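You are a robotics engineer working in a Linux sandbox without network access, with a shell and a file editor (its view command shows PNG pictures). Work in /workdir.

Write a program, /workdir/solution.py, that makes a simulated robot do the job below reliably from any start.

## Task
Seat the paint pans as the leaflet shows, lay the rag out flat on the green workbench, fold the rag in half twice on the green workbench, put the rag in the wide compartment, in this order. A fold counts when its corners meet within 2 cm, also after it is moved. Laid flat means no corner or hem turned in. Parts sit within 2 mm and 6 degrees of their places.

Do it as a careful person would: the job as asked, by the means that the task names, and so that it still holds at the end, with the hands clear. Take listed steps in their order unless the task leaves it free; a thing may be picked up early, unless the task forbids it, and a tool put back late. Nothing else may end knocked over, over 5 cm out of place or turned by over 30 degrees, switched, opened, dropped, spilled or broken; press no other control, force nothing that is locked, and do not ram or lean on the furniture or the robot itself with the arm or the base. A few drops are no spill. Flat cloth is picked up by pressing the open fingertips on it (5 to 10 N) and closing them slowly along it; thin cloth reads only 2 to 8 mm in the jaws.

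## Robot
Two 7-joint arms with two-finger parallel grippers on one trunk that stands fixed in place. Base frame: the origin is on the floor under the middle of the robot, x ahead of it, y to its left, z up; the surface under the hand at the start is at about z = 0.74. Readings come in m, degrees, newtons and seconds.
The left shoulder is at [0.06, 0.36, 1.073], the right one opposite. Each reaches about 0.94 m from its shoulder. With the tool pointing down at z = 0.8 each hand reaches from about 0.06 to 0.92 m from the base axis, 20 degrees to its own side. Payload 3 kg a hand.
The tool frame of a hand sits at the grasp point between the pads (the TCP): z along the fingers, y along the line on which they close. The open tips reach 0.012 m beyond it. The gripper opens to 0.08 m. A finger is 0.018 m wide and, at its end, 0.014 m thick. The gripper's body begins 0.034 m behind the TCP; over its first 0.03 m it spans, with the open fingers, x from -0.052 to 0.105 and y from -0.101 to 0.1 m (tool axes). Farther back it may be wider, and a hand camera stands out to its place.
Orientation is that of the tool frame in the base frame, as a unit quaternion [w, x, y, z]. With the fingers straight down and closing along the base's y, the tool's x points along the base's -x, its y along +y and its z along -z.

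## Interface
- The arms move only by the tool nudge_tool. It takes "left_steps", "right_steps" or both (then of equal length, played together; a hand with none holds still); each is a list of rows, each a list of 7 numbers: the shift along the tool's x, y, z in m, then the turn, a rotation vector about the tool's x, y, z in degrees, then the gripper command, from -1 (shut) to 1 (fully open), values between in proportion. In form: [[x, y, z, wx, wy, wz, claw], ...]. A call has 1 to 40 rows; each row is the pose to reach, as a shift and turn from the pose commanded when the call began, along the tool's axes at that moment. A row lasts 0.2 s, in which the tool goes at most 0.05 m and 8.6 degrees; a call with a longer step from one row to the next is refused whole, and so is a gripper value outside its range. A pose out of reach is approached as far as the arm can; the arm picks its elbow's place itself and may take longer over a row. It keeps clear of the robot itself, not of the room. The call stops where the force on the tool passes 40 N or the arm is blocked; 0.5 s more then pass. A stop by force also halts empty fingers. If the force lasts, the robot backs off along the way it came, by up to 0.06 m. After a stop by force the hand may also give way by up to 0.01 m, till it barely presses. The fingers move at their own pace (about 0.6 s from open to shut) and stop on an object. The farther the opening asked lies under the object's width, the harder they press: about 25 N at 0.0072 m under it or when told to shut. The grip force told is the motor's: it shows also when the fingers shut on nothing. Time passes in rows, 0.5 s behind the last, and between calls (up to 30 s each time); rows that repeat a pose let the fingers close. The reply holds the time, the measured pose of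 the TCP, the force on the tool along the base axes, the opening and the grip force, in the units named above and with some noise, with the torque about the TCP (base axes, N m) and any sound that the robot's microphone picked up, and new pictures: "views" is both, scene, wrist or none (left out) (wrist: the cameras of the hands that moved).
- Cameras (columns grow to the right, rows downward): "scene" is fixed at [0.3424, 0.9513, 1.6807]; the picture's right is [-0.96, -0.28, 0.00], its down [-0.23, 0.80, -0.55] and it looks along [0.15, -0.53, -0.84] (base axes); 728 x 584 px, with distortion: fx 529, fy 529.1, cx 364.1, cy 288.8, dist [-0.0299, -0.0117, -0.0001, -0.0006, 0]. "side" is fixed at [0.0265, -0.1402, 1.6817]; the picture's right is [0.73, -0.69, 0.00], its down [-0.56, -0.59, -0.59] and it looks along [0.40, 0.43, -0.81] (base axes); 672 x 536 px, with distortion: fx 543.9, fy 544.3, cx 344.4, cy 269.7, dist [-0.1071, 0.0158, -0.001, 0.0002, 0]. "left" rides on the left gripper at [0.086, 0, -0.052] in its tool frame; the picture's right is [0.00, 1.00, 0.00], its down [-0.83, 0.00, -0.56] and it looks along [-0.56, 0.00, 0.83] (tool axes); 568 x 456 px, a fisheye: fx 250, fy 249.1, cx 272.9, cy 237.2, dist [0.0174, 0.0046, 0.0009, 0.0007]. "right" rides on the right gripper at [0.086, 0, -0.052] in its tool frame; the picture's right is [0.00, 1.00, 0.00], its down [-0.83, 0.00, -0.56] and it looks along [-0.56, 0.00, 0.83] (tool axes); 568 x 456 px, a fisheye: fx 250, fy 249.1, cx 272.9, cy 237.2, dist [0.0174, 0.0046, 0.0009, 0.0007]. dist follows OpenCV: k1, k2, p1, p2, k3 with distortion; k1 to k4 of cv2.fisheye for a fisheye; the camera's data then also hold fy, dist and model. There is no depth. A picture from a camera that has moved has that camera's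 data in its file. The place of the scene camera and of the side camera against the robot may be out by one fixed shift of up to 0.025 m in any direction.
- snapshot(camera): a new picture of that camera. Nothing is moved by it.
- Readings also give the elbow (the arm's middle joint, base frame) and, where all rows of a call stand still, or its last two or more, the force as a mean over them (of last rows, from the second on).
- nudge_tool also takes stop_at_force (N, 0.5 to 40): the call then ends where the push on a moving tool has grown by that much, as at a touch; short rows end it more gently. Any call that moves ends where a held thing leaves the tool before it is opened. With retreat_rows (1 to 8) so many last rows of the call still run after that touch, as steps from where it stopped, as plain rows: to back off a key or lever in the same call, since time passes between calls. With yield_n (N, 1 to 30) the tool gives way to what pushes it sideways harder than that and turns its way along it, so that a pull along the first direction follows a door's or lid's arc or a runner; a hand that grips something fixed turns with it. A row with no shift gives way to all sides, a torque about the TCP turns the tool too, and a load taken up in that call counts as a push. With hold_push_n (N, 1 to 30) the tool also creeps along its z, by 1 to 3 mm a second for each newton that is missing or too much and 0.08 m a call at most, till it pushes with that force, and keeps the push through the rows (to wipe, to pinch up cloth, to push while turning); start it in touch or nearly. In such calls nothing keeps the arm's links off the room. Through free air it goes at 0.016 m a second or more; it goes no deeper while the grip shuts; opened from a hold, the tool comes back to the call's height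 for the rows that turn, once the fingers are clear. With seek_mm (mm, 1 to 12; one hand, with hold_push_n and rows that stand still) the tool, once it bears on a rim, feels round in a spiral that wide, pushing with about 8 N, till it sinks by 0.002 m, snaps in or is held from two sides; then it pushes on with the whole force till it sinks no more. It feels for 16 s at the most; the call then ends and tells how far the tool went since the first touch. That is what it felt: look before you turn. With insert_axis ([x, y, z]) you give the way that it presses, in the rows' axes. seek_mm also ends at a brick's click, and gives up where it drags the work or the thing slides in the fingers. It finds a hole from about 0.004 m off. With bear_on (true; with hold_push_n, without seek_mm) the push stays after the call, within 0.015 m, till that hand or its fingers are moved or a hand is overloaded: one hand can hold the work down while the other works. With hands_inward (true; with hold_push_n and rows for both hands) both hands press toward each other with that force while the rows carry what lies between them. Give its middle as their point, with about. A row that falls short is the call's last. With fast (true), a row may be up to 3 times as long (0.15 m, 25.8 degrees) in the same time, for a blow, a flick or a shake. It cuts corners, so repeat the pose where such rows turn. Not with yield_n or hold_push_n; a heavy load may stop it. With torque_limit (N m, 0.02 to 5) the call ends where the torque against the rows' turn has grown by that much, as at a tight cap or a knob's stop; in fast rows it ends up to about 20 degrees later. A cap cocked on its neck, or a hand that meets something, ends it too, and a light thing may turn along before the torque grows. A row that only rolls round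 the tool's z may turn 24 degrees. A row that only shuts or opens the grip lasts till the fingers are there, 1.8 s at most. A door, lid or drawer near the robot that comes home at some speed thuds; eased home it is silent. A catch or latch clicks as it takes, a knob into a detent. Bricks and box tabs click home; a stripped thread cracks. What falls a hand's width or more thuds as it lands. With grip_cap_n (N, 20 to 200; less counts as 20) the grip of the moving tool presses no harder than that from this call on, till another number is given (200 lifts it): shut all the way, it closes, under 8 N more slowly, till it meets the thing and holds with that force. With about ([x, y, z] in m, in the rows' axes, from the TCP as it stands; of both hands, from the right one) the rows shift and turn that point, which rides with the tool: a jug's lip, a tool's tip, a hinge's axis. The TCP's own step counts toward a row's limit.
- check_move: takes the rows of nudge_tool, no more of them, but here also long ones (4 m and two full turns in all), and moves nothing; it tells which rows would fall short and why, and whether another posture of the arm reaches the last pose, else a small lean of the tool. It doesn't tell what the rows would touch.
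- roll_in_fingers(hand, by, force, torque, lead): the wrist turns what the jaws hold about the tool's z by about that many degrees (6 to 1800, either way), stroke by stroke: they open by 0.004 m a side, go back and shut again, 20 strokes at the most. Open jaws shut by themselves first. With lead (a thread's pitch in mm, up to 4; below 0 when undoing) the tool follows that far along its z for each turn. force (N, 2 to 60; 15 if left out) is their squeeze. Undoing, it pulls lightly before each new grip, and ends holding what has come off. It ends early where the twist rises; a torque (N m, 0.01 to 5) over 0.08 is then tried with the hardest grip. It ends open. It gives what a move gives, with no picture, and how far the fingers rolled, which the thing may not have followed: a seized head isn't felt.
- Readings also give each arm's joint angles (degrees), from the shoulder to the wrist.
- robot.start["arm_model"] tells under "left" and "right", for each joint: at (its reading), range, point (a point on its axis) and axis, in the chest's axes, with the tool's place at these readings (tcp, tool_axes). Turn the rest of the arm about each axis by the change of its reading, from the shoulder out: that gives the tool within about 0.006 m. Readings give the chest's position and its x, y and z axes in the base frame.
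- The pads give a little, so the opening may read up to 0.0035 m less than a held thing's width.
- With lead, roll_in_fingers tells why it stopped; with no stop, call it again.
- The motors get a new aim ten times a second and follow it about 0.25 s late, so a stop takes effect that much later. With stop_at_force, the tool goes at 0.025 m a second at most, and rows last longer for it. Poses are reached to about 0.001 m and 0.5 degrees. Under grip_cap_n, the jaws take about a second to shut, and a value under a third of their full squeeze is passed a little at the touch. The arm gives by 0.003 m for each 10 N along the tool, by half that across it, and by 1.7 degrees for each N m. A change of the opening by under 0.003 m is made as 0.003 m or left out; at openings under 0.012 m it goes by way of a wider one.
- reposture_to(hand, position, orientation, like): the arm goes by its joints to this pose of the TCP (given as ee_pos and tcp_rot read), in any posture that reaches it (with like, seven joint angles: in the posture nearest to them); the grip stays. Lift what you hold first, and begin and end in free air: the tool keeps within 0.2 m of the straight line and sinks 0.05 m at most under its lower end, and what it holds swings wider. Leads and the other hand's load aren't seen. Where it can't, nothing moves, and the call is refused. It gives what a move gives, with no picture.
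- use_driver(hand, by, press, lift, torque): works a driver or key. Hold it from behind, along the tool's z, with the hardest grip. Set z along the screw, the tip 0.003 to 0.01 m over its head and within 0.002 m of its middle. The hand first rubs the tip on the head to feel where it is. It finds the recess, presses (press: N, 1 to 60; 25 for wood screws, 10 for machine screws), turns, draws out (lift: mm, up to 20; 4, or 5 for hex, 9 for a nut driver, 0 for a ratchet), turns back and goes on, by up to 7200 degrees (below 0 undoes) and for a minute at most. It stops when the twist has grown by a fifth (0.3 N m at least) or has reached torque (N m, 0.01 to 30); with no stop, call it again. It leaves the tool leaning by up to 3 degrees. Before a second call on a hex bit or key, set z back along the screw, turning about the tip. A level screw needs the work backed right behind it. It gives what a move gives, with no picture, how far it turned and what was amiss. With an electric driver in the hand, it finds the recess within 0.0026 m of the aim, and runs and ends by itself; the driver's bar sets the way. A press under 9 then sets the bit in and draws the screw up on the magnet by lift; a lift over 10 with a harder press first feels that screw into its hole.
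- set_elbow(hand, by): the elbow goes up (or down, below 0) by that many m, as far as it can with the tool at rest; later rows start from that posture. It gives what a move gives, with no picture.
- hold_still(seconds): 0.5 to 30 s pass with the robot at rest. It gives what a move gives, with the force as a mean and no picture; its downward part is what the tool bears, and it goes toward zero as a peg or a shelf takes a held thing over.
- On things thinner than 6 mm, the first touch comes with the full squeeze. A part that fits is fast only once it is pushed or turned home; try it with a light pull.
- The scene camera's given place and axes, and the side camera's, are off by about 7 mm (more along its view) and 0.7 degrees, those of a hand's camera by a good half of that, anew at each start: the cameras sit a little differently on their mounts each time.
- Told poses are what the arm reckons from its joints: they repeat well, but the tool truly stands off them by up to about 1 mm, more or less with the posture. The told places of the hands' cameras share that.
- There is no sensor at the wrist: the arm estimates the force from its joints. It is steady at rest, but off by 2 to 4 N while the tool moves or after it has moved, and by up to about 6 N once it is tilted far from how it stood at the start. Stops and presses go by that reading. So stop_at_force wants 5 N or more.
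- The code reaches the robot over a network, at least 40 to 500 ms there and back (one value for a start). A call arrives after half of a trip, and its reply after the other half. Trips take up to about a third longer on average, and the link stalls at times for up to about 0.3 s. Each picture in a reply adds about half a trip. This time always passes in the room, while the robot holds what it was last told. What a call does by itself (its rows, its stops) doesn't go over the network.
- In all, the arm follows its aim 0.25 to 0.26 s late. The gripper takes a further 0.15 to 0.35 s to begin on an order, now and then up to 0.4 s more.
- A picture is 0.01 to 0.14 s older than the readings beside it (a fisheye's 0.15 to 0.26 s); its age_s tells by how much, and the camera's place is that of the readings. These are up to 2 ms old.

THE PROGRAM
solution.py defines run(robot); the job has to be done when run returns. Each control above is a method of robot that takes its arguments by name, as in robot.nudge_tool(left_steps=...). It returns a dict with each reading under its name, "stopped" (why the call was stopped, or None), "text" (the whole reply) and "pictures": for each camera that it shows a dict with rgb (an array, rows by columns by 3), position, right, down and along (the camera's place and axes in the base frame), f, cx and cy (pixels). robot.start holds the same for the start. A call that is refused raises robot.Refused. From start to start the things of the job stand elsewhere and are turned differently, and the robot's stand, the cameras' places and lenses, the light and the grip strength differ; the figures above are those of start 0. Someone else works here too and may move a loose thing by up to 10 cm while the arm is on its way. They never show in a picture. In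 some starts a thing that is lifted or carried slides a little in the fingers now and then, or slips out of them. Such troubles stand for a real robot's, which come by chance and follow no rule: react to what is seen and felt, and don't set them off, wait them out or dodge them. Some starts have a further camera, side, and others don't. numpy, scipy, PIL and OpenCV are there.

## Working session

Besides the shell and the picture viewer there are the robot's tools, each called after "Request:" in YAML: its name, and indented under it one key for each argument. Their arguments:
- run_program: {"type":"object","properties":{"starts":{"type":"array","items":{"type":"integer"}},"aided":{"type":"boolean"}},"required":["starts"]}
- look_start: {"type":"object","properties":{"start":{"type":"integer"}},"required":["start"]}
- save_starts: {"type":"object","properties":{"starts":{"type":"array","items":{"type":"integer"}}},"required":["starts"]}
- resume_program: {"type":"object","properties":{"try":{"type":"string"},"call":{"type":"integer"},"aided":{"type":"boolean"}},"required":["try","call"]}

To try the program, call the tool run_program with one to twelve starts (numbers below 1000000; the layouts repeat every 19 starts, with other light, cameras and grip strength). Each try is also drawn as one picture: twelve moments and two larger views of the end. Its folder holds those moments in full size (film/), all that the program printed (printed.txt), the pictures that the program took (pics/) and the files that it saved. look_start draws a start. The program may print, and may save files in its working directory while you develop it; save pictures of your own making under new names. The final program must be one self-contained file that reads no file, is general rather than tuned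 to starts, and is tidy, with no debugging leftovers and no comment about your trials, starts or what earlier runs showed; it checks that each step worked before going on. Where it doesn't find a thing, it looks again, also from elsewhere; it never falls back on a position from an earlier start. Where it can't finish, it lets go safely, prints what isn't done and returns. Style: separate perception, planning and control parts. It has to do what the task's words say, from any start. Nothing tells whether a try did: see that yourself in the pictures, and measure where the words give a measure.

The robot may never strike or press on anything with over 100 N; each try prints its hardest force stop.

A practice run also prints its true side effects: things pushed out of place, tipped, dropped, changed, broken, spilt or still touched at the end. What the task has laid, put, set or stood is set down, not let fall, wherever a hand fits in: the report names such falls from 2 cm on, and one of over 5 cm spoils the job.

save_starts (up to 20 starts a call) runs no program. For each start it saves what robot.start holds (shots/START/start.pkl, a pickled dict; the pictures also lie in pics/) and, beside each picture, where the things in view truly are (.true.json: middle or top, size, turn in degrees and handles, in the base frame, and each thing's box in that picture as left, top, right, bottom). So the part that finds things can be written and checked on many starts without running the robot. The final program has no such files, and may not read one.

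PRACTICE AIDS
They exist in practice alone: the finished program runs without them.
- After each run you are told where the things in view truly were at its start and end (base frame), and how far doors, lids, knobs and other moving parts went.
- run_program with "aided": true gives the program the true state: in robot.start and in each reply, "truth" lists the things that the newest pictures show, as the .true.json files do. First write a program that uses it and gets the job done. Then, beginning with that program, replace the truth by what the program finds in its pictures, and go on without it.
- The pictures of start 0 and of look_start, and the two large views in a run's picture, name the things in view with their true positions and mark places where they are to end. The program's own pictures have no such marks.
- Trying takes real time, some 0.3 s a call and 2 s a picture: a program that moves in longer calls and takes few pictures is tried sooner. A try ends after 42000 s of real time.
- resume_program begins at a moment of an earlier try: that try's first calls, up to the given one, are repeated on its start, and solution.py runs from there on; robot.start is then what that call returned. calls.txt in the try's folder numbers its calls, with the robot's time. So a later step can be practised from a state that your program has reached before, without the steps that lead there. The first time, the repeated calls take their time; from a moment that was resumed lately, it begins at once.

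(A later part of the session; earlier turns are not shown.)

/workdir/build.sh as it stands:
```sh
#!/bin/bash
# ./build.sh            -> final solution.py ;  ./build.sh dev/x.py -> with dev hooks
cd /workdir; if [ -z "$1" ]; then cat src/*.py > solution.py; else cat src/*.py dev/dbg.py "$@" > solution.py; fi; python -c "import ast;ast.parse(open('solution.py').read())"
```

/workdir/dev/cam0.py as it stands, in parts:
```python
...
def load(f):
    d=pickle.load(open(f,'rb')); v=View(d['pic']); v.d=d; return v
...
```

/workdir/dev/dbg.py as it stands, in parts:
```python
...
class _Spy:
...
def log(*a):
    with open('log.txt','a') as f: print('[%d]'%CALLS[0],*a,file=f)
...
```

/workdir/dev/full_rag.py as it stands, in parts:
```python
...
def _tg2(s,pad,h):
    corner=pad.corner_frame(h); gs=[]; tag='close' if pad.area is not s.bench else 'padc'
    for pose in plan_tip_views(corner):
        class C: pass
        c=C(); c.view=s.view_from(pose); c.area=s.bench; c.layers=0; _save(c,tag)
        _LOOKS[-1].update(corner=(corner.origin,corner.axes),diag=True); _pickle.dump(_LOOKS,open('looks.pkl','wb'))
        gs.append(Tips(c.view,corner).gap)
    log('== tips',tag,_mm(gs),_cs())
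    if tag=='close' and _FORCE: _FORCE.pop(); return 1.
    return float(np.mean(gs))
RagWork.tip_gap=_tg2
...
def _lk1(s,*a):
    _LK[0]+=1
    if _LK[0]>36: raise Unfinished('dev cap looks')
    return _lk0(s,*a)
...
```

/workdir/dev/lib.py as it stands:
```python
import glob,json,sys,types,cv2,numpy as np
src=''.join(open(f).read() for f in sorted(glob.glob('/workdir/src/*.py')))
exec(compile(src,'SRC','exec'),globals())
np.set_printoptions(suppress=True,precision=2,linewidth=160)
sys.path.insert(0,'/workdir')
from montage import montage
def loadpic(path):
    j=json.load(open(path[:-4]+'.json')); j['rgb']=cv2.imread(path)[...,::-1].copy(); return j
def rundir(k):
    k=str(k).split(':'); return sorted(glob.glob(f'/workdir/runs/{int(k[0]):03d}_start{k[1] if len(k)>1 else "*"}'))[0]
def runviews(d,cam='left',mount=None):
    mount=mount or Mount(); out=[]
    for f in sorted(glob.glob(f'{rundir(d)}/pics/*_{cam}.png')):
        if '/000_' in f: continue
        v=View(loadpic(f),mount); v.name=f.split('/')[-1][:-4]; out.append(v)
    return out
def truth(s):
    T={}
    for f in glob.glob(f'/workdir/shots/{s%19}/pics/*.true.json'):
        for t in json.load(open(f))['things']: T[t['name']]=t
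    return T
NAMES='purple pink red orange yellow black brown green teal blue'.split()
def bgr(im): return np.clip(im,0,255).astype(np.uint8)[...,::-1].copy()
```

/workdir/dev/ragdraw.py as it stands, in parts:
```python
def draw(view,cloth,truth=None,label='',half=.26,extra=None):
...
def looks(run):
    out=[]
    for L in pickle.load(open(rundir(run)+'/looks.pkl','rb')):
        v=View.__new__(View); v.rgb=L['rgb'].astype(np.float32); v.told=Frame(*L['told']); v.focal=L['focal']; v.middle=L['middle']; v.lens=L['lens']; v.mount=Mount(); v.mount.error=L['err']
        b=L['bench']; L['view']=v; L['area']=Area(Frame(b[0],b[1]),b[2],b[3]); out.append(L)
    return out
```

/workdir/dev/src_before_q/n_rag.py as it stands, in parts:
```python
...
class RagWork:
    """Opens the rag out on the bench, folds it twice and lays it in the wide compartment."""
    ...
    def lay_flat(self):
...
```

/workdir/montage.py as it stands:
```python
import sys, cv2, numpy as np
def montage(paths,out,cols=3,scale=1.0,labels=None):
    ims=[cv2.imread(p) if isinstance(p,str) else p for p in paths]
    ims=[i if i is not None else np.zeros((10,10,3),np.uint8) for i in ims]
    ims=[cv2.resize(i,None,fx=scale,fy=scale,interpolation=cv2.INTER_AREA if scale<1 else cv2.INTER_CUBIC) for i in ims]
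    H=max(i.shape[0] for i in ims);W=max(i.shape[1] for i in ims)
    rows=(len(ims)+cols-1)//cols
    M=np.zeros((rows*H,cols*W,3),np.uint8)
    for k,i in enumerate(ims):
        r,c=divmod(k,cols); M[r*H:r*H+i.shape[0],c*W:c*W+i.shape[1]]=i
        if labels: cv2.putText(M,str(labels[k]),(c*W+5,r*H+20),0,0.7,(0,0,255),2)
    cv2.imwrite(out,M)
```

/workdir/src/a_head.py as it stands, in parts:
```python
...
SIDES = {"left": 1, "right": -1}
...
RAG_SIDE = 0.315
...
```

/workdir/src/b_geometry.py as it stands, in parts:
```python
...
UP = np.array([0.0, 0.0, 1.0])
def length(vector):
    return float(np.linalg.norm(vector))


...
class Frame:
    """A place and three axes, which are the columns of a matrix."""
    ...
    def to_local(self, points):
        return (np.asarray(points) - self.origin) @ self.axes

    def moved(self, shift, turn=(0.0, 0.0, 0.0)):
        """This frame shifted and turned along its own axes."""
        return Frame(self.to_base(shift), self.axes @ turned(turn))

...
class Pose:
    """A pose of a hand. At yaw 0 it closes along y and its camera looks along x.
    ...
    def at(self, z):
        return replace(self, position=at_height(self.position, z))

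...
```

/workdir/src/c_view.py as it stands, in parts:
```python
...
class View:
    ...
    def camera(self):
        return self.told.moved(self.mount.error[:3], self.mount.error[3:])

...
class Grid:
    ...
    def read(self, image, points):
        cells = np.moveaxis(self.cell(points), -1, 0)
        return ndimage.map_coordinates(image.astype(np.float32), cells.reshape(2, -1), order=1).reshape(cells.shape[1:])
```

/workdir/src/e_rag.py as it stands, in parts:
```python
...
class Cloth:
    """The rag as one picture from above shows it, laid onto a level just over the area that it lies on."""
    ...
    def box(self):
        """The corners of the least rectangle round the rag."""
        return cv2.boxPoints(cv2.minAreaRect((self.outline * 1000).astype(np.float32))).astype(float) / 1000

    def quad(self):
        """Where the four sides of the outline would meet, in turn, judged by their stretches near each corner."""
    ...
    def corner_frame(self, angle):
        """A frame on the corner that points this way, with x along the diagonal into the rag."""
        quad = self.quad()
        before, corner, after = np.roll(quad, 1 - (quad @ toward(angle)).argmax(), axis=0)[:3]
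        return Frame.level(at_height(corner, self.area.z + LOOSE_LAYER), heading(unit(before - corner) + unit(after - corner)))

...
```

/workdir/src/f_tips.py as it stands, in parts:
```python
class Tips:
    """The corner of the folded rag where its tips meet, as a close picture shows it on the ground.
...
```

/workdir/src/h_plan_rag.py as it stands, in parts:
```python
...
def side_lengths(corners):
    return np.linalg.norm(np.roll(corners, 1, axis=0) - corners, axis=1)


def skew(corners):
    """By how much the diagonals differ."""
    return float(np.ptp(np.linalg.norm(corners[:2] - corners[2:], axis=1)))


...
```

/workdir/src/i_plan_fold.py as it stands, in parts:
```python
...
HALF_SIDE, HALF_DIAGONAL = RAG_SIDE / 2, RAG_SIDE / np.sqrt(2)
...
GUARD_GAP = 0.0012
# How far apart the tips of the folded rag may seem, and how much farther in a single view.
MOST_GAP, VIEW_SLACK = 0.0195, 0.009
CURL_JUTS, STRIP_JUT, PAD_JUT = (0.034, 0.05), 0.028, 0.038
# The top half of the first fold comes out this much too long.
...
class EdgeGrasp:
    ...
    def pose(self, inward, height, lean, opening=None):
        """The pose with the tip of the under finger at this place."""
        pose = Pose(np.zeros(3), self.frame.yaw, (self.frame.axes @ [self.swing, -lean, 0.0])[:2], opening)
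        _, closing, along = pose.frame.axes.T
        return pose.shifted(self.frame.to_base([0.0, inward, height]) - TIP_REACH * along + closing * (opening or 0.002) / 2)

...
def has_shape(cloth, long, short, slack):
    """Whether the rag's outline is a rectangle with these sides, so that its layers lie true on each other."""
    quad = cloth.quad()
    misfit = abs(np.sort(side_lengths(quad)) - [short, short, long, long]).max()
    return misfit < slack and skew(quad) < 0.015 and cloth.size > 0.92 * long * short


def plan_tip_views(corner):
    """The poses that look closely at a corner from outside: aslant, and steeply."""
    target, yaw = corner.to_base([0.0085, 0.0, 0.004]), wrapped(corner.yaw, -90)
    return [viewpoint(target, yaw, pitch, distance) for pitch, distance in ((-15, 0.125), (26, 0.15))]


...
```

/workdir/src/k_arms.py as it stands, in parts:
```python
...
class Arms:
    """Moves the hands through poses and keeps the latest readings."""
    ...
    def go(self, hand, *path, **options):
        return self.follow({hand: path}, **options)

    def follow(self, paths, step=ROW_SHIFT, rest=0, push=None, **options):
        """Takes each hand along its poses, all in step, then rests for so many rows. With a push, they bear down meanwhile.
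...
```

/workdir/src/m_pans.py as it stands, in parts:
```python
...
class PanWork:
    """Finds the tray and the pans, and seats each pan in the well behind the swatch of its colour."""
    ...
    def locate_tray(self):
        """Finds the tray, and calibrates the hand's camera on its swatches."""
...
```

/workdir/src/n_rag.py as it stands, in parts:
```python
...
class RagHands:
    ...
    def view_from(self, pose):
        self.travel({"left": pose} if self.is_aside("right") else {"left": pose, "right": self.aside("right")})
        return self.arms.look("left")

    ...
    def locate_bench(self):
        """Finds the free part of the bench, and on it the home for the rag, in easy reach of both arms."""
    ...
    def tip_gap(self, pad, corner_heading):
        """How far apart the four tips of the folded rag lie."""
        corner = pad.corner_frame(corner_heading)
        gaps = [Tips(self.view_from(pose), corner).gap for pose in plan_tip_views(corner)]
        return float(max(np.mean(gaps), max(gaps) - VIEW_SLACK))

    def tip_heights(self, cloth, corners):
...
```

View /workdir/v/a.png

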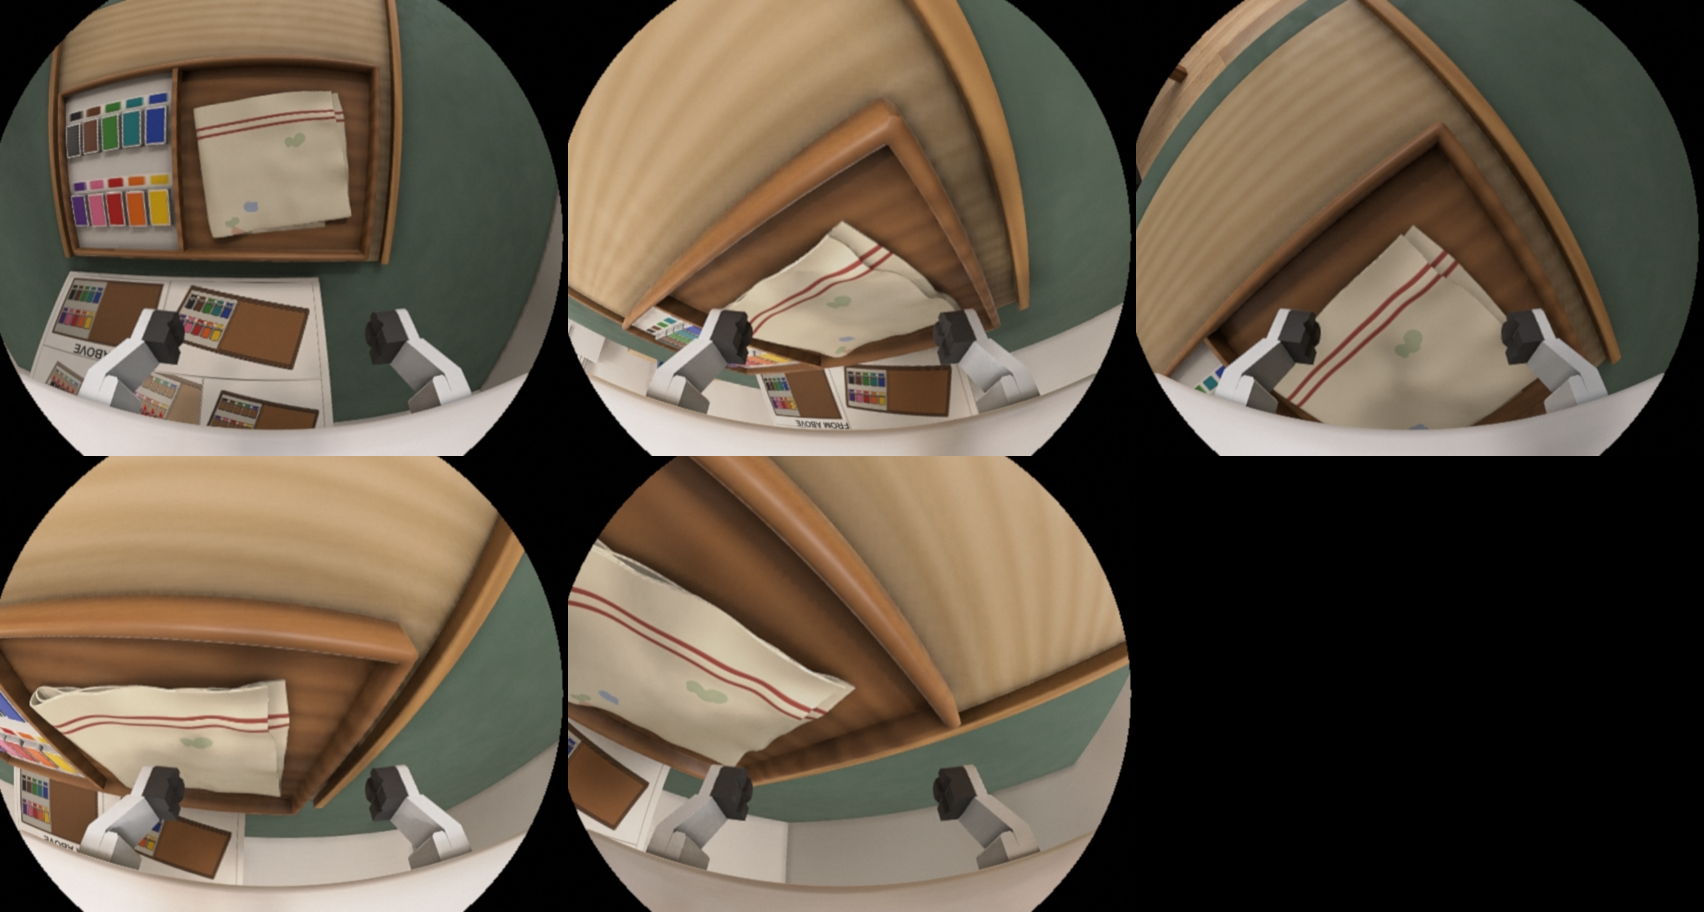

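```bash
cd /workdir && cat src/c_view.py | head -90; grep -n "^def \|^class " src/b_geometry.py; cat > dev/tipdata.py <<'E'
exec(open('/workdir/dev/lib.py').read()); exec(open('/workdir/dev/ragdraw.py').read())
out=[]
for f in sorted(glob.glob('/workdir/runs/0[5-9]*/looks.pkl')):
    run,s=f.split('/')[-2].split('_start')
    if int(run)<59: continue
    try: Ls=looks(f'{int(run)}:{s}')
    except Exception as e: continue
    i=0
    while i<len(Ls)-1:
        A,B=Ls[i],Ls[i+1]
        if A['tag'] in('close','padc') and B['tag']==A['tag'] and 'corner' in A and A['truth'][0] is not None:
            corner=Frame(*A['corner']).moved([0,0,0],UP*(0 if A.get('diag') else 45))
            P=[L for L in Ls[:i] if L['layers']==4][-1]; c=Cloth(P['view'],P['area'],4,paleness if P['tag']=='== stowed' else warmth)
            q=c.quad(); k=np.linalg.norm(q-corner.origin[:2],axis=1).argmin(); q=np.roll(q,-k,0)
            out.append(dict(id=f'{run}:{s}',tag=A['tag'],T=corner.to_local(A['truth'][0]),pts=[Tips(L['view'],corner).points for L in (A,B)],eyes=[corner.to_local(L['view'].camera.origin) for L in (A,B)],size=c.size/HALF_SIDE**2,diag=length(q[0]-q[2])))
            i+=2
        else: i+=1
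pickle.dump(out,open('/tmp/tipdata.pkl','wb')); print(len(out))
E
python dev/tipdata.py 2>/dev/null; cat > dev/tipfit.py <<'E'
import pickle,numpy as np
np.set_printoptions(suppress=True,precision=0,linewidth=200)
G=lambda P: np.linalg.norm(P[:,None]-P,axis=-1).max()*1e3
rows=[]
for d in pickle.load(open('/tmp/tipdata.pkl','rb')):
    g=[G(p) for p in d['pts']]; old=max(np.mean(g),max(g)-9)
    P=[np.c_[p,np.zeros(4)] for p in d['pts']]; E=d['eyes']
    sl=[(e-p)/e[2] for p,e in zip(P,E)]
    dd=sl[0]-sl[1]; h=np.clip(((P[1]-P[0])*dd).sum(1)/(dd*dd).sum(1),0,1)
    X=P[1]+h[:,None]*sl[1]
    X1=X.copy(); X1[1:]=P[1][1:]
    X2=X1.copy(); X2[0]=(X[0]+P[0][0]+h[0]*sl[0][0])/2
    hyp=np.hypot(g[1],max(0,g[0]-g[1]))
    rows.append((G(d['T']),f"{d['id']} {d['tag']:5s} true {G(d['T']):3.0f} plan {G(d['T'][:,:2]):3.0f} ztop {d['T'][:,2].max()*1e3:3.0f} | g {np.array(g)} old {old:4.1f} h {h[0]*1e3:3.0f} tri {G(X1):4.1f} tri2 {G(X2):4.1f} hyp {hyp:4.1f} size {d['size']:.2f} diag {d['diag']*1e3:.0f}"))
for r in sorted(rows): print(r[1])
E
python dev/tipfit.py
```

```text
# ======================================================================================
# Perception: pictures
# ======================================================================================

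class Mount:
    """How far a camera sits off its told pose: a shift and a turn along its own axes."""

    def __init__(self):
        self.error = np.zeros(6)


class View:
    """A picture from a hand's fisheye camera, with the means to relate it to places."""

    def __init__(self, picture, mount):
        self.rgb = np.asarray(picture["rgb"], np.float32)
        left, _, right = np.linalg.svd(np.array([picture[key] for key in ("right", "down", "along")], float).T)
        self.told = Frame(np.array(picture["position"], float), left @ right)
        self.focal = np.array([picture["f"], picture.get("fy", picture["f"])])
        self.middle = np.array([picture["cx"], picture["cy"]])
        self.lens = np.array([*picture.get("dist", [0.0] * 4)[3::-1], 1.0])
        self.mount = mount

    @property
    def camera(self):
        return self.told.moved(self.mount.error[:3], self.mount.error[3:])

    def negative(self):
        """The same view with light and dark exchanged."""
        view = copy(self)
        view.rgb = 255 - self.rgb
        return view

    def project(self, points):
        local = self.camera.to_local(points)
        radius = np.hypot(local[..., 0], local[..., 1]) + 1e-12
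        angle = np.arctan2(radius, local[..., 2])
        spread = angle * np.polyval(self.lens, angle ** 2) / radius
        return local[..., :2] * spread[..., None] * self.focal + self.middle

    def rays(self, pixels):
        flat = (np.asarray(pixels, float) - self.middle) / self.focal
        radius = np.linalg.norm(flat, axis=-1, keepdims=True) + 1e-12
        angle = radius
        for _ in range(5):
            angle = radius / np.polyval(self.lens, angle ** 2)
        return np.concatenate([flat * np.sin(angle) / radius, np.cos(angle)], -1) @ self.camera.axes.T

    def on_plane(self, pixels, frame):
        """Where the rays of these pixels meet the frame's xy plane, in that frame."""
        eye, rays = frame.to_local(self.camera.origin), self.rays(pixels) @ frame.axes
        return eye - rays * (eye[2] / rays[..., 2:])

    def colours(self, points):
        pixels = self.project(points).astype(np.float32)
        rows = pixels.reshape(-1, pixels.shape[-2], 2)
        colours = cv2.remap(self.rgb, rows[..., 0], rows[..., 1], cv2.INTER_CUBIC)
        return np.maximum(colours, 0.0).reshape(*pixels.shape[:-1], 3)

    def shows(self, points):
        """Whether the points lie within the picture and above the gripper's body in it."""
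        pixels = self.project(points)
        local = self.camera.to_local(points)
        height, width = self.rgb.shape[:2]
        return ((pixels > 2).all(-1) & (pixels < [width - 3, height - 3]).all(-1)
                & (np.linalg.norm((pixels - self.middle) / self.focal, axis=-1) < 1.1)
                & (local[..., 1] < 0.85 * local[..., 2]))


class Grid:
    """A level raster: its rows run along x and its columns along y."""

    def __init__(self, middle, half, z, step):
        self.step, self.z = step, z
        self.corner = np.asarray(middle[:2], float) - half
        self.shape = tuple(np.round(2 * np.broadcast_to(half, 2) / step).astype(int))

    def points(self):
        return self.place(np.moveaxis(np.indices(self.shape), 0, -1))

    def place(self, cells):
        flat = self.corner + np.asarray(cells, float) * self.step
        return np.concatenate([flat, np.full(flat.shape[:-1] + (1,), self.z)], -1)

    def cell(self, points):
        return (np.asarray(points)[..., :2] - self.corner) / self.step

    def read(self, image, points):
10:def length(vector):
14:def unit(vector):
18:def heading(vector):
22:def toward(angle):
26:def square_to(vector):
30:def crossing(first, second):
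36:def at_height(point, z):
40:def wrapped(angle, middle=0.0, period=360.0):
45:def turned(rotation_vector):
50:class Frame:
85:class Pose:
85
084:120 close true   7 plan   5 ztop   4 | g [12.  5.] old  8.7 h   6 tri  7.5 tri2  7.8 hyp  8.9 size 0.98 diag 218
081:104 padc  true   7 plan   7 ztop   7 | g [9. 4.] old  6.2 h   9 tri  9.5 tri2  9.3 hyp  6.3 size 0.99 diag 221
070:94 padc  true   7 plan   7 ztop   4 | g [9. 9.] old  8.7 h   2 tri  8.6 tri2  8.5 hyp  8.5 size 1.00 diag 220
081:104 close true   8 plan   3 ztop  10 | g [14.  9.] old 11.5 h   9 tri 11.7 tri2 11.1 hyp 10.4 size 0.98 diag 218
081:116 close true   8 plan   6 ztop   5 | g [13.  6.] old  9.3 h   5 tri  7.3 tri2  6.9 hyp  9.1 size 0.98 diag 215
084:126 close true   8 plan   7 ztop   6 | g [13. 10.] old 11.4 h   3 tri 10.3 tri2 10.3 hyp 10.5 size 0.98 diag 213
070:77 padc  true   8 plan   8 ztop   3 | g [18. 12.] old 14.8 h  10 tri 14.9 tri2 14.6 hyp 13.2 size 1.00 diag 218
084:120 padc  true   8 plan   7 ztop   4 | g [8. 7.] old  7.3 h   2 tri  6.5 tri2  6.2 hyp  6.7 size 1.00 diag 222
081:118 padc  true   8 plan   7 ztop   7 | g [13. 10.] old 11.3 h   4 tri 10.1 tri2 10.4 hyp 10.2 size 0.98 diag 217
081:100 padc  true   9 plan   6 ztop   6 | g [15.  9.] old 11.6 h   6 tri  9.9 tri2 10.0 hyp 10.5 size 1.00 diag 221
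059:69 close true   9 plan   6 ztop   7 | g [12.  9.] old 10.8 h   4 tri  9.8 tri2  9.8 hyp  9.9 size 0.97 diag 218
059:69 padc  true   9 plan   9 ztop   5 | g [11.  8.] old  9.6 h   4 tri  8.4 tri2  8.4 hyp  8.6 size 1.01 diag 223
081:116 padc  true   9 plan   8 ztop   4 | g [9. 7.] old  7.9 h   2 tri  7.0 tri2  7.1 hyp  7.2 size 1.01 diag 222
084:114 padc  true   9 plan   4 ztop   8 | g [4. 5.] old  4.6 h   3 tri  5.6 tri2  5.0 hyp  5.1 size 0.99 diag 220
070:93 padc  true   9 plan   9 ztop   3 | g [9. 7.] old  8.1 h   2 tri  7.2 tri2  7.2 hyp  7.4 size 1.02 diag 223
081:111 padc  true  10 plan   4 ztop   8 | g [11.  4.] old  7.4 h   9 tri  9.1 tri2  9.1 hyp  8.4 size 1.01 diag 216
084:127 close true  10 plan   9 ztop   2 | g [13.  7.] old 10.4 h   6 tri  8.9 tri2  9.0 hyp  9.5 size 0.99 diag 220
084:114 close true  10 plan   7 ztop   9 | g [16.  8.] old 12.2 h   9 tri 11.4 tri2 11.3 hyp 11.5 size 0.96 diag 214
084:127 padc  true  10 plan  10 ztop   2 | g [14.  5.] old  9.1 h   8 tri  9.2 tri2  8.9 hyp 10.1 size 1.02 diag 221
070:81 close true  10 plan   6 ztop   8 | g [12.  8.] old 10.0 h   7 tri 10.2 tri2  9.5 hyp  9.0 size 0.99 diag 217
059:63 padc  true  10 plan  10 ztop   3 | g [10. 10.] old 10.0 h   1 tri 10.0 tri2  9.7 hyp 10.1 size 1.03 diag 220
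059:59 padc  true  11 plan  10 ztop   2 | g [9. 7.] old  7.7 h   3 tri  6.9 tri2  7.1 hyp  7.0 size 1.01 diag 221
070:90 padc  true  11 plan  11 ztop   3 | g [11. 10.] old 10.1 h   1 tri  9.5 tri2  9.0 hyp  9.6 size 1.01 diag 220
070:81 padc  true  11 plan   9 ztop   7 | g [9. 4.] old  6.3 h   6 tri  7.1 tri2  7.0 hyp  6.1 size 1.03 diag 220
084:126 padc  true  12 plan  11 ztop   6 | g [13.  9.] old 10.9 h   5 tri  9.7 tri2  9.7 hyp  9.8 size 1.00 diag 218
059:59 close true  12 plan  10 ztop   4 | g [15. 10.] old 12.2 h   6 tri 10.9 tri2 10.9 hyp 10.9 size 1.00 diag 221
084:124 padc  true  12 plan  11 ztop   5 | g [10.  4.] old  7.1 h   5 tri  6.3 tri2  6.2 hyp  6.9 size 1.01 diag 220
081:100 padc  true  12 plan  11 ztop   3 | g [25.  7.] old 15.7 h  11 tri 12.6 tri2 15.9 hyp 19.0 size 1.00 diag 220
059:58 close true  12 plan   8 ztop   8 | g [13.  8.] old 10.5 h   7 tri  8.7 tri2  8.8 hyp  9.6 size 1.00 diag 220
059:64 close true  13 plan  11 ztop   6 | g [21. 11.] old 15.7 h   8 tri 12.2 tri2 12.3 hyp 14.6 size 0.97 diag 217
081:112 padc  true  13 plan  10 ztop   9 | g [19. 12.] old 15.4 h   8 tri 13.1 tri2 13.7 hyp 13.9 size 0.99 diag 223
059:57 padc  true  13 plan  11 ztop   9 | g [16.  3.] old  9.5 h  10 tri 10.9 tri2 10.7 hyp 12.7 size 1.01 diag 221
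070:85 padc  true  13 plan   4 ztop  12 | g [22.  7.] old 14.3 h  11 tri 12.4 tri2 14.8 hyp 16.7 size 1.00 diag 218
081:114 padc  true  13 plan  10 ztop   8 | g [18. 10.] old 14.1 h   8 tri 12.1 tri2 12.3 hyp 12.8 size 1.01 diag 218
081:112 close true  14 plan  10 ztop  11 | g [21. 11.] old 16.4 h  11 tri 14.6 tri2 14.5 hyp 15.2 size 0.97 diag 218
084:119 padc  true  14 plan  11 ztop   8 | g [11. 10.] old 10.4 h   7 tri 11.1 tri2 11.1 hyp  9.7 size 1.00 diag 220
059:57 close true  14 plan   6 ztop  12 | g [17.  5.] old 10.9 h  10 tri 10.4 tri2 10.3 hyp 12.4 size 1.00 diag 217
084:125 padc  true  14 plan   9 ztop  11 | g [20.  9.] old 14.5 h  13 tri 15.0 tri2 15.0 hyp 14.0 size 1.00 diag 220
059:61 padc  true  14 plan  14 ztop   5 | g [12.  6.] old  9.0 h   5 tri  7.7 tri2  7.8 hyp  8.4 size 1.02 diag 219
059:64 padc  true  14 plan  13 ztop   5 | g [21. 12.] old 16.5 h   9 tri 14.0 tri2 13.5 hyp 14.9 size 0.98 diag 219
081:112 padc  true  14 plan  12 ztop  10 | g [19. 10.] old 14.4 h   8 tri 12.3 tri2 11.7 hyp 13.2 size 0.99 diag 219
059:61 close true  15 plan  13 ztop   5 | g [17. 12.] old 14.5 h   8 tri 14.6 tri2 14.9 hyp 13.0 size 1.00 diag 220
081:115 padc  true  15 plan   7 ztop  12 | g [21.  3.] old 11.8 h   9 tri  9.5 tri2 11.3 hyp 17.7 size 1.02 diag 220
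070:77 close true  15 plan  15 ztop   4 | g [22. 17.] old 19.6 h   9 tri 18.3 tri2 18.0 hyp 17.7 size 0.99 diag 221
084:124 close true  15 plan  15 ztop   6 | g [10.  6.] old  8.1 h   5 tri  7.4 tri2  6.4 hyp  7.3 size 0.96 diag 216
084:121 close true  15 plan  14 ztop   6 | g [9. 7.] old  8.3 h   3 tri  7.8 tri2  8.1 hyp  7.6 size 1.00 diag 219
081:113 padc  true  15 plan  13 ztop   6 | g [22. 16.] old 19.0 h   7 tri 16.0 tri2 15.5 hyp 17.1 size 1.00 diag 219
070:88 padc  true  15 plan  13 ztop   7 | g [19.  9.] old 13.6 h  14 tri 15.3 tri2 18.3 hyp 13.3 size 1.00 diag 220
081:113 close true  15 plan  13 ztop   7 | g [25. 15.] old 19.6 h   6 tri 14.8 tri2 15.8 hyp 17.7 size 0.97 diag 218
070:85 close true  15 plan   8 ztop  14 | g [21.  8.] old 14.3 h  12 tri 13.2 tri2 12.3 hyp 15.2 size 0.97 diag 216
059:58 padc  true  16 plan  14 ztop   7 | g [6. 4.] old  5.2 h   6 tri  7.0 tri2  7.0 hyp  4.6 size 1.01 diag 221
084:117 padc  true  16 plan  14 ztop   6 | g [20. 19.] old 19.3 h   3 tri 18.5 tri2 18.6 hyp 18.9 size 1.01 diag 222
084:119 close true  16 plan   8 ztop  12 | g [23. 10.] old 16.5 h  13 tri 15.3 tri2 15.0 hyp 16.8 size 0.99 diag 221
059:67 padc  true  17 plan  16 ztop   4 | g [22. 20.] old 20.7 h   4 tri 19.2 tri2 18.4 hyp 19.7 size 1.03 diag 221
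081:115 padc  true  17 plan  16 ztop   5 | g [23. 19.] old 21.3 h   5 tri 19.2 tri2 19.2 hyp 19.8 size 1.02 diag 219
059:74 padc  true  17 plan  13 ztop  14 | g [29. 18.] old 23.7 h   9 tri 18.9 tri2 20.5 hyp 21.2 size 1.01 diag 220
059:63 close true  17 plan  16 ztop   2 | g [13.  7.] old 10.0 h   7 tri  9.4 tri2 10.3 hyp  9.3 size 0.97 diag 221
084:125 close true  17 plan  13 ztop  13 | g [25. 12.] old 18.7 h  14 tri 16.7 tri2 16.4 hyp 17.8 size 1.00 diag 218
070:88 close true  17 plan   9 ztop  15 | g [28.  8.] old 18.8 h  12 tri 13.9 tri2 17.2 hyp 21.3 size 0.98 diag 215
084:117 close true  17 plan  13 ztop  12 | g [23. 13.] old 17.8 h  13 tri 17.1 tri2 16.1 hyp 16.4 size 1.00 diag 221
084:123 padc  true  18 plan  16 ztop   6 | g [15. 11.] old 13.2 h   7 tri 12.1 tri2 12.4 hyp 11.9 size 1.03 diag 219
059:66 padc  true  18 plan  18 ztop   3 | g [10.  5.] old  7.6 h   6 tri  7.7 tri2  7.2 hyp  6.9 size 1.03 diag 218
084:123 padc  true  19 plan  16 ztop  10 | g [24. 21.] old 22.7 h   8 tri 20.9 tri2 18.7 hyp 21.2 size 1.00 diag 221
070:84 padc  true  19 plan  18 ztop   5 | g [27. 32.] old 29.5 h   0 tri 32.2 tri2 29.1 hyp 32.2 size 1.00 diag 218
084:121 padc  true  19 plan  19 ztop   5 | g [9. 8.] old  8.3 h   4 tri  8.0 tri2  8.0 hyp  7.7 size 1.01 diag 221
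070:90 close true  19 plan  17 ztop   7 | g [20. 12.] old 16.4 h   7 tri 13.8 tri2 14.0 hyp 14.7 size 1.01 diag 219
081:111 padc  true  19 plan  14 ztop  14 | g [30. 20.] old 25.1 h   9 tri 20.8 tri2 20.6 hyp 22.4 size 1.00 diag 220
084:119 padc  true  20 plan  19 ztop   2 | g [22. 20.] old 21.0 h   2 tri 19.4 tri2 19.4 hyp 19.9 size 1.04 diag 223
080:106 padc  true  20 plan  20 ztop   3 | g [11.  1.] old  5.8 h   9 tri  9.4 tri2  9.4 hyp  9.5 size 1.00 diag 220
084:106 padc  true  21 plan  10 ztop  18 | g [33. 13.] old 24.1 h  16 tri 18.9 tri2 18.8 hyp 23.9 size 1.02 diag 221
059:66 close true  21 plan  21 ztop   2 | g [19. 17.] old 18.0 h   1 tri 17.1 tri2 18.5 hyp 17.1 size 0.91 diag 215
070:94 close true  21 plan  21 ztop   4 | g [24. 20.] old 22.2 h   5 tri 20.4 tri2 20.3 hyp 20.7 size 0.99 diag 222
059:74 close true  22 plan  17 ztop  15 | g [22. 19.] old 20.3 h  10 tri 19.1 tri2 16.4 hyp 18.9 size 0.97 diag 221
059:67 close true  22 plan  22 ztop   4 | g [22. 26.] old 23.9 h   5 tri 24.9 tri2 18.5 hyp 25.5 size 0.98 diag 218
080:106 close true  23 plan  23 ztop   4 | g [10.  4.] old  6.9 h   6 tri  6.7 tri2  6.2 hyp  6.8 size 0.98 diag 218
081:118 padc  true  24 plan  23 ztop   6 | g [30. 25.] old 27.5 h   8 tri 25.3 tri2 23.7 hyp 25.5 size 1.00 diag 223
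084:114 padc  true  24 plan  22 ztop   9 | g [32. 22.] old 27.5 h   8 tri 22.3 tri2 23.1 hyp 24.6 size 1.00 diag 220
081:104 padc  true  24 plan  24 ztop   4 | g [29. 26.] old 27.4 h   3 tri 25.1 tri2 25.1 hyp 25.8 size 1.02 diag 218
087:132 close true  27 plan  27 ztop   3 | g [19.  9.] old 13.7 h   9 tri 11.8 tri2 12.0 hyp 13.2 size 1.08 diag 232
081:114 padc  true  30 plan  29 ztop   7 | g [29.  3.] old 19.7 h  20 tri 20.1 tri2 21.7 hyp 26.3 size 1.07 diag 225
059:68 padc  true  30 plan  21 ztop  20 | g [35. 23.] old 29.0 h  12 tri 23.6 tri2 21.1 hyp 26.0 size 1.00 diag 220
081:114 close true  31 plan  31 ztop   4 | g [31. 35.] old 32.6 h   0 tri 34.7 tri2 32.2 hyp 34.7 size 1.05 diag 223
059:68 close true  37 plan  27 ztop  26 | g [34. 36.] old 34.9 h  15 tri 34.8 tri2 24.5 hyp 35.5 size 1.00 diag 220
070:84 close true  61 plan  61 ztop   7 | g [22. 15.] old 18.5 h   9 tri 16.0 tri2 15.4 hyp 16.6 size 0.99 diag 221
070:84 padc  true  62 plan  62 ztop   3 | g [9. 7.] old  8.0 h   3 tri  7.1 tri2  7.1 hyp  7.3 size 1.00 diag 216
```

```bash
cd /workdir && cat > /tmp/ss.py <<'E'
exec(open('/workdir/dev/lib.py').read()); exec(open('/workdir/dev/ragdraw.py').read())
rows=[]
for f in sorted(glob.glob('/workdir/runs/0[78]*/looks.pkl')):
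    run,s=f.split('/')[-2].split('_start')
    try: Ls=looks(f'{int(run)}:{s}')
    except Exception as e: continue
    prev=1
    for L in Ls:
        if L['layers']==2 and prev==1 and L['truth'][0] is not None:
            c=Cloth(L['view'],L['area'],2); T=L['truth'][0]; d=sorted(length(T[i]-T[j]) for i in range(4) for j in range(i))
            rows.append((c.size/RAG_SIDE/HALF_SIDE,f'{run}:{s} gaps {d[0]*1e3:.0f} {d[1]*1e3:.0f} ok {has_shape(c,RAG_SIDE,HALF_SIDE,.009)}'))
        if L['layers']: prev=L['layers']
for r in sorted(rows): print('%.3f'%r[0],r[1])
E
python /tmp/ss.py 2>/dev/null | awk '{printf "%s | ", $0; if (NR%3==0) print ""}'
python - <<'E'
import re
p='src/i_plan_fold.py'; s=open(p).read()
s=s.replace('''# How far apart the tips of the folded rag may seem, and how much farther in a single view.
MOST_GAP, VIEW_SLACK = 0.0195, 0.009
''','''MOST_GAP = 0.018
''')
s=s.replace('skew(quad) < 0.015 and cloth.size > 0.92 * long * short','skew(quad) < 0.015 and 0.92 < cloth.size / (long * short) < 1.04')
open(p,'w').write(s)
p='src/n_rag.py'; s=open(p).read()
s=s.replace('''        """How far apart the four tips of the folded rag lie."""
        corner = pad.corner_frame(corner_heading)
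        gaps = [Tips(self.view_from(pose), corner).gap for pose in plan_tip_views(corner)]
        return float(max(np.mean(gaps), max(gaps) - VIEW_SLACK))
''','''        """How far apart the four tips of the folded rag lie. What the slanting view adds to the steep one is height."""
        corner = pad.corner_frame(corner_heading)
        aslant, steep = (Tips(self.view_from(pose), corner).gap for pose in plan_tip_views(corner))
        return float(np.hypot(steep, max(0.0, aslant - steep)))
''')
open(p,'w').write(s)
p='dev/full_rag.py'; s=open(p).read()
s=s.replace("return float(np.mean(gs))","return float(np.hypot(gs[1],max(0,gs[0]-gs[1])))").replace("if _LK[0]>36:","if _LK[0]>_CAP[0]:").replace("_LK=[0]","_LK=[0]; _CAP=[36]")
open(p,'w').write(s)
E
cat > dev/stall.py <<'E'
def _again(robot):
    robot=_Spy(robot); arms=Arms(robot)
    for h,m in (('left',-60),('right',60)): arms.yaws[h]=m; arms.yaws[h]=arms.pose(h).yaw
    arms.follow({h:[arms.pose(h).at(1.0)] for h in SIDES}); arms.go('right',Pose(np.array([.45,-.25,1.02]),30.))
    w=PanWork(arms,'left'); w.locate_tray(); rag=RagWork(arms,w.board); rag.locate_bench()
    log('calib',w.board.origin.tolist(),w.board.yaw,arms.mounts['left'].error.tolist(),rag.bench.low.tolist(),rag.bench.high.tolist(),'z',rag.bench.z,'home',rag.home.tolist(),'front',rag.front)
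    return arms,w,rag
def run(robot):
    arms,w,rag=_again(robot); _CAP[0]=11
    try: rag.lay_flat(); log('== FLAT')
    except Unfinished as e: log('== UNFINISHED',e)
E
./build.sh dev/hooks_rag.py dev/full_rag.py dev/stall.py
```

```text
0.983 081:111 gaps 4 9 ok True | 0.991 070:90 gaps 5 7 ok True | 0.998 084:125 gaps 5 9 ok True | 
0.998 081:116 gaps 5 8 ok True | 0.998 081:113 gaps 4 8 ok True | 0.999 081:113 gaps 3 7 ok True | 
0.999 084:121 gaps 2 10 ok True | 1.000 081:115 gaps 7 9 ok True | 1.002 070:90 gaps 6 8 ok True | 
1.003 081:104 gaps 4 12 ok True | 1.003 070:84 gaps 6 13 ok True | 1.004 081:118 gaps 2 8 ok True | 
1.004 084:106 gaps 4 14 ok True | 1.004 084:114 gaps 5 8 ok True | 1.005 070:81 gaps 18 19 ok False | 
1.006 084:114 gaps 4 9 ok True | 1.006 081:111 gaps 5 6 ok True | 1.006 084:126 gaps 8 9 ok True | 
1.006 070:88 gaps 4 10 ok True | 1.008 084:106 gaps 3 6 ok True | 1.008 070:84 gaps 4 5 ok True | 
1.009 084:120 gaps 5 7 ok True | 1.009 084:127 gaps 4 6 ok True | 1.010 084:124 gaps 5 7 ok True | 
1.011 081:114 gaps 3 4 ok True | 1.011 084:119 gaps 5 6 ok True | 1.012 084:123 gaps 6 9 ok True | 
1.012 084:117 gaps 5 6 ok True | 1.012 081:112 gaps 4 6 ok True | 1.012 075:93 gaps 5 6 ok True | 
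1.013 081:118 gaps 5 8 ok True | 1.014 070:85 gaps 3 8 ok True | 1.014 084:123 gaps 6 6 ok True | 
1.014 081:115 gaps 3 4 ok True | 1.014 081:104 gaps 8 26 ok True | 1.016 081:112 gaps 9 9 ok True | 
1.016 070:93 gaps 3 6 ok True | 1.017 084:119 gaps 9 9 ok True | 1.017 081:100 gaps 6 16 ok True | 
1.018 070:94 gaps 4 6 ok True | 1.018 081:114 gaps 5 9 ok True | 1.019 070:77 gaps 4 8 ok True | 
1.021 070:81 gaps 6 7 ok True | 1.025 081:100 gaps 7 8 ok True | 
```

Request:
resume_program:
  try: "086_start131"
  call: 2583
  aided: true

```text
start 131: the program ran to its end; ended at 7220 s after 175 calls; force stops 0; side effects: none; picture: runs/088_start131/film.png
truly, at the start (base frame, m): yellow paint pan middle [0.458, 0.68, 0.756], turned 1.0 degrees; orange paint pan middle [0.395, 0.598, 0.756], turned 3.0 degrees; red paint pan middle [0.458, 0.516, 0.756], turned 0.0 degrees; pink paint pan middle [0.365, 0.439, 0.755], turned 68.0 degrees; purple paint pan middle [0.405, 0.795, 0.756], turned 77.0 degrees; blue paint pan middle [0.458, 0.434, 0.756], turned 3.0 degrees; teal paint pan middle [0.458, 0.598, 0.756], turned -3.0 degrees; green paint pan middle [0.36, 0.519, 0.752], turned 180.0 degrees; brown paint pan middle [0.361, 0.705, 0.753], turned -27.0 degrees; black paint pan middle [0.458, 0.762, 0.756], turned -2.0 degrees; rag middle [0.51, 0.124, 0.768], its own corners [[0.561, 0.139, 0.743], [0.503, 0.202, 0.76], [0.581, 0.139, 0.794], [0.533, 0.0, 0.741]], 21% lying open; green workbench top [0.757, 0.568, 0.74], turned 90.0 degrees; wide compartment top [0.627, 0.691, 0.755], turned 90.0 degrees; paint board middle [0.565, 0.598, 0.75], turned -90.0 degrees; sketch box middle [0.627, 0.598, 0.761], turned -90.0 degrees
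truly, at the end (base frame, m): yellow paint pan middle [0.683, 0.548, 0.762], turned -91.0 degrees; orange paint pan middle [0.682, 0.514, 0.762], turned -91.0 degrees; red paint pan middle [0.682, 0.48, 0.762], turned -92.0 degrees; pink paint pan middle [0.682, 0.446, 0.762], turned -91.0 degrees; purple paint pan middle [0.681, 0.413, 0.762], turned -91.0 degrees; blue paint pan middle [0.581, 0.55, 0.762], turned -91.0 degrees; teal paint pan middle [0.581, 0.516, 0.762], turned -91.0 degrees; green paint pan middle [0.581, 0.483, 0.762], turned 89.0 degrees; brown paint pan middle [0.579, 0.448, 0.762], turned -91.0 degrees; black paint pan middle [0.579, 0.414, 0.762], turned -91.0 degrees; rag middle [0.712, 0.054, 0.751], its own corners [[0.684, -0.099, 0.744], [0.636, 0.165, 0.745], [0.723, 0.232, 0.741], [0.679, -0.039, 0.752]], 34% lying open; green workbench top [0.757, 0.568, 0.74], turned 90.0 degrees; wide compartment top [0.63, 0.692, 0.755], turned 89.0 degrees; blue t-shirt middle [0.815, -0.279, 0.735], its own corners (two of the hem, then the upper outer ends) [[0.82, -0.198, 0.702], [0.838, -0.274, 0.701], [0.717, -0.295, 0.701], [0.888, -0.218, 0.703]], the middle of its top edge [0.762, -0.371, 0.702], 17% lying open; sketch box middle [0.628, 0.599, 0.761], turned -91.0 degrees
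```

```bash
cd /workdir; cat runs/088*/log.txt; cat dev/seq.py
```

```text
[6] UNWIND left [-14.6, -4.5, 2.2, 152.1, 0.1, 32.4, 47.6]
[16] bench [ 329 -144  740]
[16] calib [0.5958383579048054, 0.4808181660168682, 0.7600254432296082] -0.44850812432049697 [0.00017172438574194872, 0.0018617941598778184, 7.687766815512662e-05, 0.2134925507653515, 0.25296168715811007, -0.6297774889608351] [-0.26173303489512684, -0.4946294919087087] [0.5494939879345988, 0.0] z 0.7395254432296082 home [0.5825573191289125, 0.05877970577156988, 0.7395254432296082] front -0.26173303489512684
[18] look 0 L1 size 0.90 [322 313 312 297]  open 0.89 0.757 ears  t 6822
[18]   plan hem 1.00 out [1.  0.1]
[23]   pinch True l [671 201 759] y-84 w4.3 r [688 -51 759] y91 w2.6  c2@33 c3@35
[33] look 1 L1 size 0.96 [312 306 320 304]  open 0.96 0.757 ears OPEN [ 5  3 18  1] z [ 4  6 15  1] t 6868
[33]   turn out
[33]   slide [618  56] [611  39] -47
[45]   draw [-9.5, 40.5, 23.8, 117.3, -33.2, 28.8, -51.6]
[50] look 2 L1 size 0.97 [306 321 300 311]  open 0.98 0.756 ears FLAT [4 3 2 4] z [ 5  4 15  1] t 6903
[52]   curls est [3 0 6 5] true [ 5  1 15  4]
[52]   uncurl 0.034
[52]   slide [611  92] [641  96] -45
[61] look 4 L1 size 0.97 [322 302 304 309]  open 0.96 0.757 ears OPEN [4 4 6 4] z [ 5  6 13  1] t 6929
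[61]   turn out
[61]   slide [643  96] [611  46] -45
[74]   draw [-8.9, 40.3, 23.2, 117.4, -32.5, 28.7, -52.2]
[79] look 5 L1 size 0.97 [321 301 310 312]  open 0.97 0.755 ears FLAT [4 3 6 5] z [ 5  4 12  1] t 6967
[81]   curls est [ 3 -3 10  4] true [ 1 12  4  5]
[81]   uncurl 0.05
[81]   slide [614 100] [641  96] -46
[90] look 7 L1 size 0.96 [322 302 306 309]  open 0.96 0.755 ears OPEN [5 3 7 5] z [ 5  7 12  1] t 6993
[90]   plan hem 1.02 out [-1. -0.]
[95]   pinch True l [513 223 759] y-88 w2.3 r [519 -32 759] y93 w5.9  c3@37 c2@30
[105] look 8 L1 size 0.96 [318 304 311 313]  open 0.96 0.755 ears OPEN [14  6  7  4] z [ 4  4 11  1] t 7037
[105]   turn out
[105]   slide [555  68] [611  42] 42
[117]   draw [-10.2, 41.0, 25.0, 116.9, -34.6, 29.2, -50.3]
[122] look 9 L1 size 0.96 [321 302 311 312]  open 0.97 0.756 ears OPEN [17  3  7  4] z [ 4  3 10  1] t 7074
[122]   turn out
[122]   slide [607 102] [641  96] 45
[131] look 10 L1 size 0.94 [309 305 299 312]  open 0.94 0.756 ears  t 7096
[131]   plan hem 0.80 out [0.1 1. ]
[136]   pinch True l [773 197 759] y-194 w3.6 r [513 226 759] y1 w2.3  c1@38 c0@37
[138]    SHORT left hand out of reach, approached as far as the arm can: row 7 (row 7: the arm would meet the other arm; short by 0.021 m and 1.0 degrees)
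[138]    SHORT right hand out of reach, approached as far as the arm can: row 7 (row 7: the arm would meet the other arm; short by 0.021 m and 1.0 degrees)
[139]    SHORT left hand out of reach, approached as far as the arm can: row 2 (row 2: the arm would meet the other arm; short by 0.005 m and 6.0 degrees)
[140]    SHORT left hand out of reach, approached as far as the arm can: row 1 (row 1: the arm would meet the other arm; short by 0.002 m and 4.0 degrees)
[145] UNWIND left [-13.3, -13.4, 0.4, 141.6, 0.1, 51.9, -42.8]
[149] look 11 L1 size 0.28 [223  96 315 290]  open 0.29 0.798 ears  t 7141
[149]   plan lone 0.01 out [-0.6 -0.8]
[153]   pinch True l [577 167 759] y-126 w2.6  c3@1
[153]   LAY BY ONE ['left']
[162] look 12 L1 size 0.34 [127 299 166 299]  open 0.35 0.779 ears  t 7180
[162]   plan stretch 0.15 out [0.4 0.9]
[167]   pinch True l [478 101 759] y-17 w4.0 r [683 -35 759] y180 w5.0  c2@32 c0@31
[175] == UNFINISHED dev cap looks
exec(open('/workdir/dev/lib.py').read()); exec(open('/workdir/dev/ragdraw.py').read())
import re
for s in sys.argv[1:]:
    Ls=looks(s); log=open(rundir(s)+'/log.txt').read().split('\n'); print('---',s)
    for i,L in enumerate(Ls):
        if L['layers']!=1: continue
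        T,op,top=L['truth']
        nxt=Ls[i+1]['call'] if i+1<len(Ls) else 1e9
        acts=[]
        for l in log:
            m=re.match(r'\[(\d+)\]\s+(.*)',l)
            if not m or not L['call']<=int(m[1])<nxt: continue
            t=m[2]
            if t.startswith('plan'): acts.append(t.split()[1])
            elif t.startswith('pinch'): acts.append(('' if 'True' in t else 'MISS ')+' '.join(re.findall(r'c\d@\d+',t)))
            elif t.startswith(('slide','LAY BY','LOST','== flat','APPR')): acts.append(t.split()[0 if t[0]!='=' else 1])
            elif 'force' in t: acts.append('F')
        sides=np.linalg.norm(T-np.roll(T,-1,0),axis=1)
        print(i,'%.2f'%op,'top',round((top-.74)*1e3),'z',*np.round((T[:,2]-.74)*1e3).astype(int),'|',*np.round(sides*1e3).astype(int),'|',*acts)
```

```bash
cd /workdir; python - <<'E'
exec(open('/workdir/dev/lib.py').read()); exec(open('/workdir/dev/ragdraw.py').read())
ims=[]
for i,L in enumerate(looks('88:131')):
    if L['layers']!=1 or i>10: continue
    c=Cloth(L['view'],L['area']); q=c.quad(); T=L['truth'][0]
    hems = np.concatenate([q + share * (np.roll(q, 1, axis=0) - q) for share in np.linspace(0.1, 0.9, 40)])
    print(i,'size %.3f'%(c.size/RAG_SIDE**2),'quad',np.round(side_lengths(q)*1e3),'box',np.round(side_lengths(c.box())[:2]*1e3),'skew %.0f hems %.0f'%(skew(q)*1e3,c.gaps(hems).max()*1e3),'qgaps',np.round(c.gaps(q)*1e3),'bgaps',np.round(c.gaps(c.box())*1e3),'true sides',np.round(side_lengths(T)*1e3),L['truth'][1])
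    ims.append(draw(L['view'],c,T,str(i),.24,[(p,(0,255,0)) for p in L['pinch']]))
montage(ims,'v/a.png',3,1.0)
E
```

```text
0 size 0.896 quad [322. 313. 312. 297.] box [314. 311.] skew 11 hems 30 qgaps [12. 21.  3.  1.] bgaps [ 4. 21.  7.  7.] true sides [274. 305. 306. 291.] 0.89
1 size 0.962 quad [312. 306. 320. 304.] box [318. 313.] skew 8 hems 6 qgaps [ 5.  3. 18.  1.] bgaps [ 9.  4. 17. 12.] true sides [298. 309. 297. 277.] 0.96
2 size 0.973 quad [306. 321. 300. 311.] box [317. 319.] skew 5 hems 11 qgaps [4. 3. 2. 4.] bgaps [ 4.  4. 17. 11.] true sides [316. 311. 298. 292.] 0.98
4 size 0.967 quad [322. 302. 304. 309.] box [319. 314.] skew 7 hems 6 qgaps [4. 4. 6. 4.] bgaps [ 5. 18. 13.  4.] true sides [316. 311. 292. 290.] 0.96
5 size 0.972 quad [321. 301. 310. 312.] box [319. 317.] skew 2 hems 6 qgaps [4. 3. 6. 5.] bgaps [ 5. 16. 15.  4.] true sides [316. 311. 298. 289.] 0.97
7 size 0.962 quad [322. 302. 306. 309.] box [318. 312.] skew 1 hems 9 qgaps [5. 3. 7. 5.] bgaps [ 6. 12. 13.  4.] true sides [317. 309. 294. 289.] 0.96
8 size 0.962 quad [318. 304. 311. 313.] box [317. 317.] skew 12 hems 6 qgaps [14.  6.  7.  4.] bgaps [14. 20. 10.  4.] true sides [299. 311. 301. 270.] 0.96
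9 size 0.962 quad [321. 302. 311. 312.] box [319. 317.] skew 1 hems 6 qgaps [17.  3.  7.  4.] bgaps [17. 14. 15.  4.] true sides [299. 312. 303. 271.] 0.97
10 size 0.939 quad [309. 305. 299. 312.] box [310. 316.] skew 8 hems 6 qgaps [14.  4.  6.  5.] bgaps [17.  9. 16.  5.] true sides [290. 311. 291. 272.] 0.94
```

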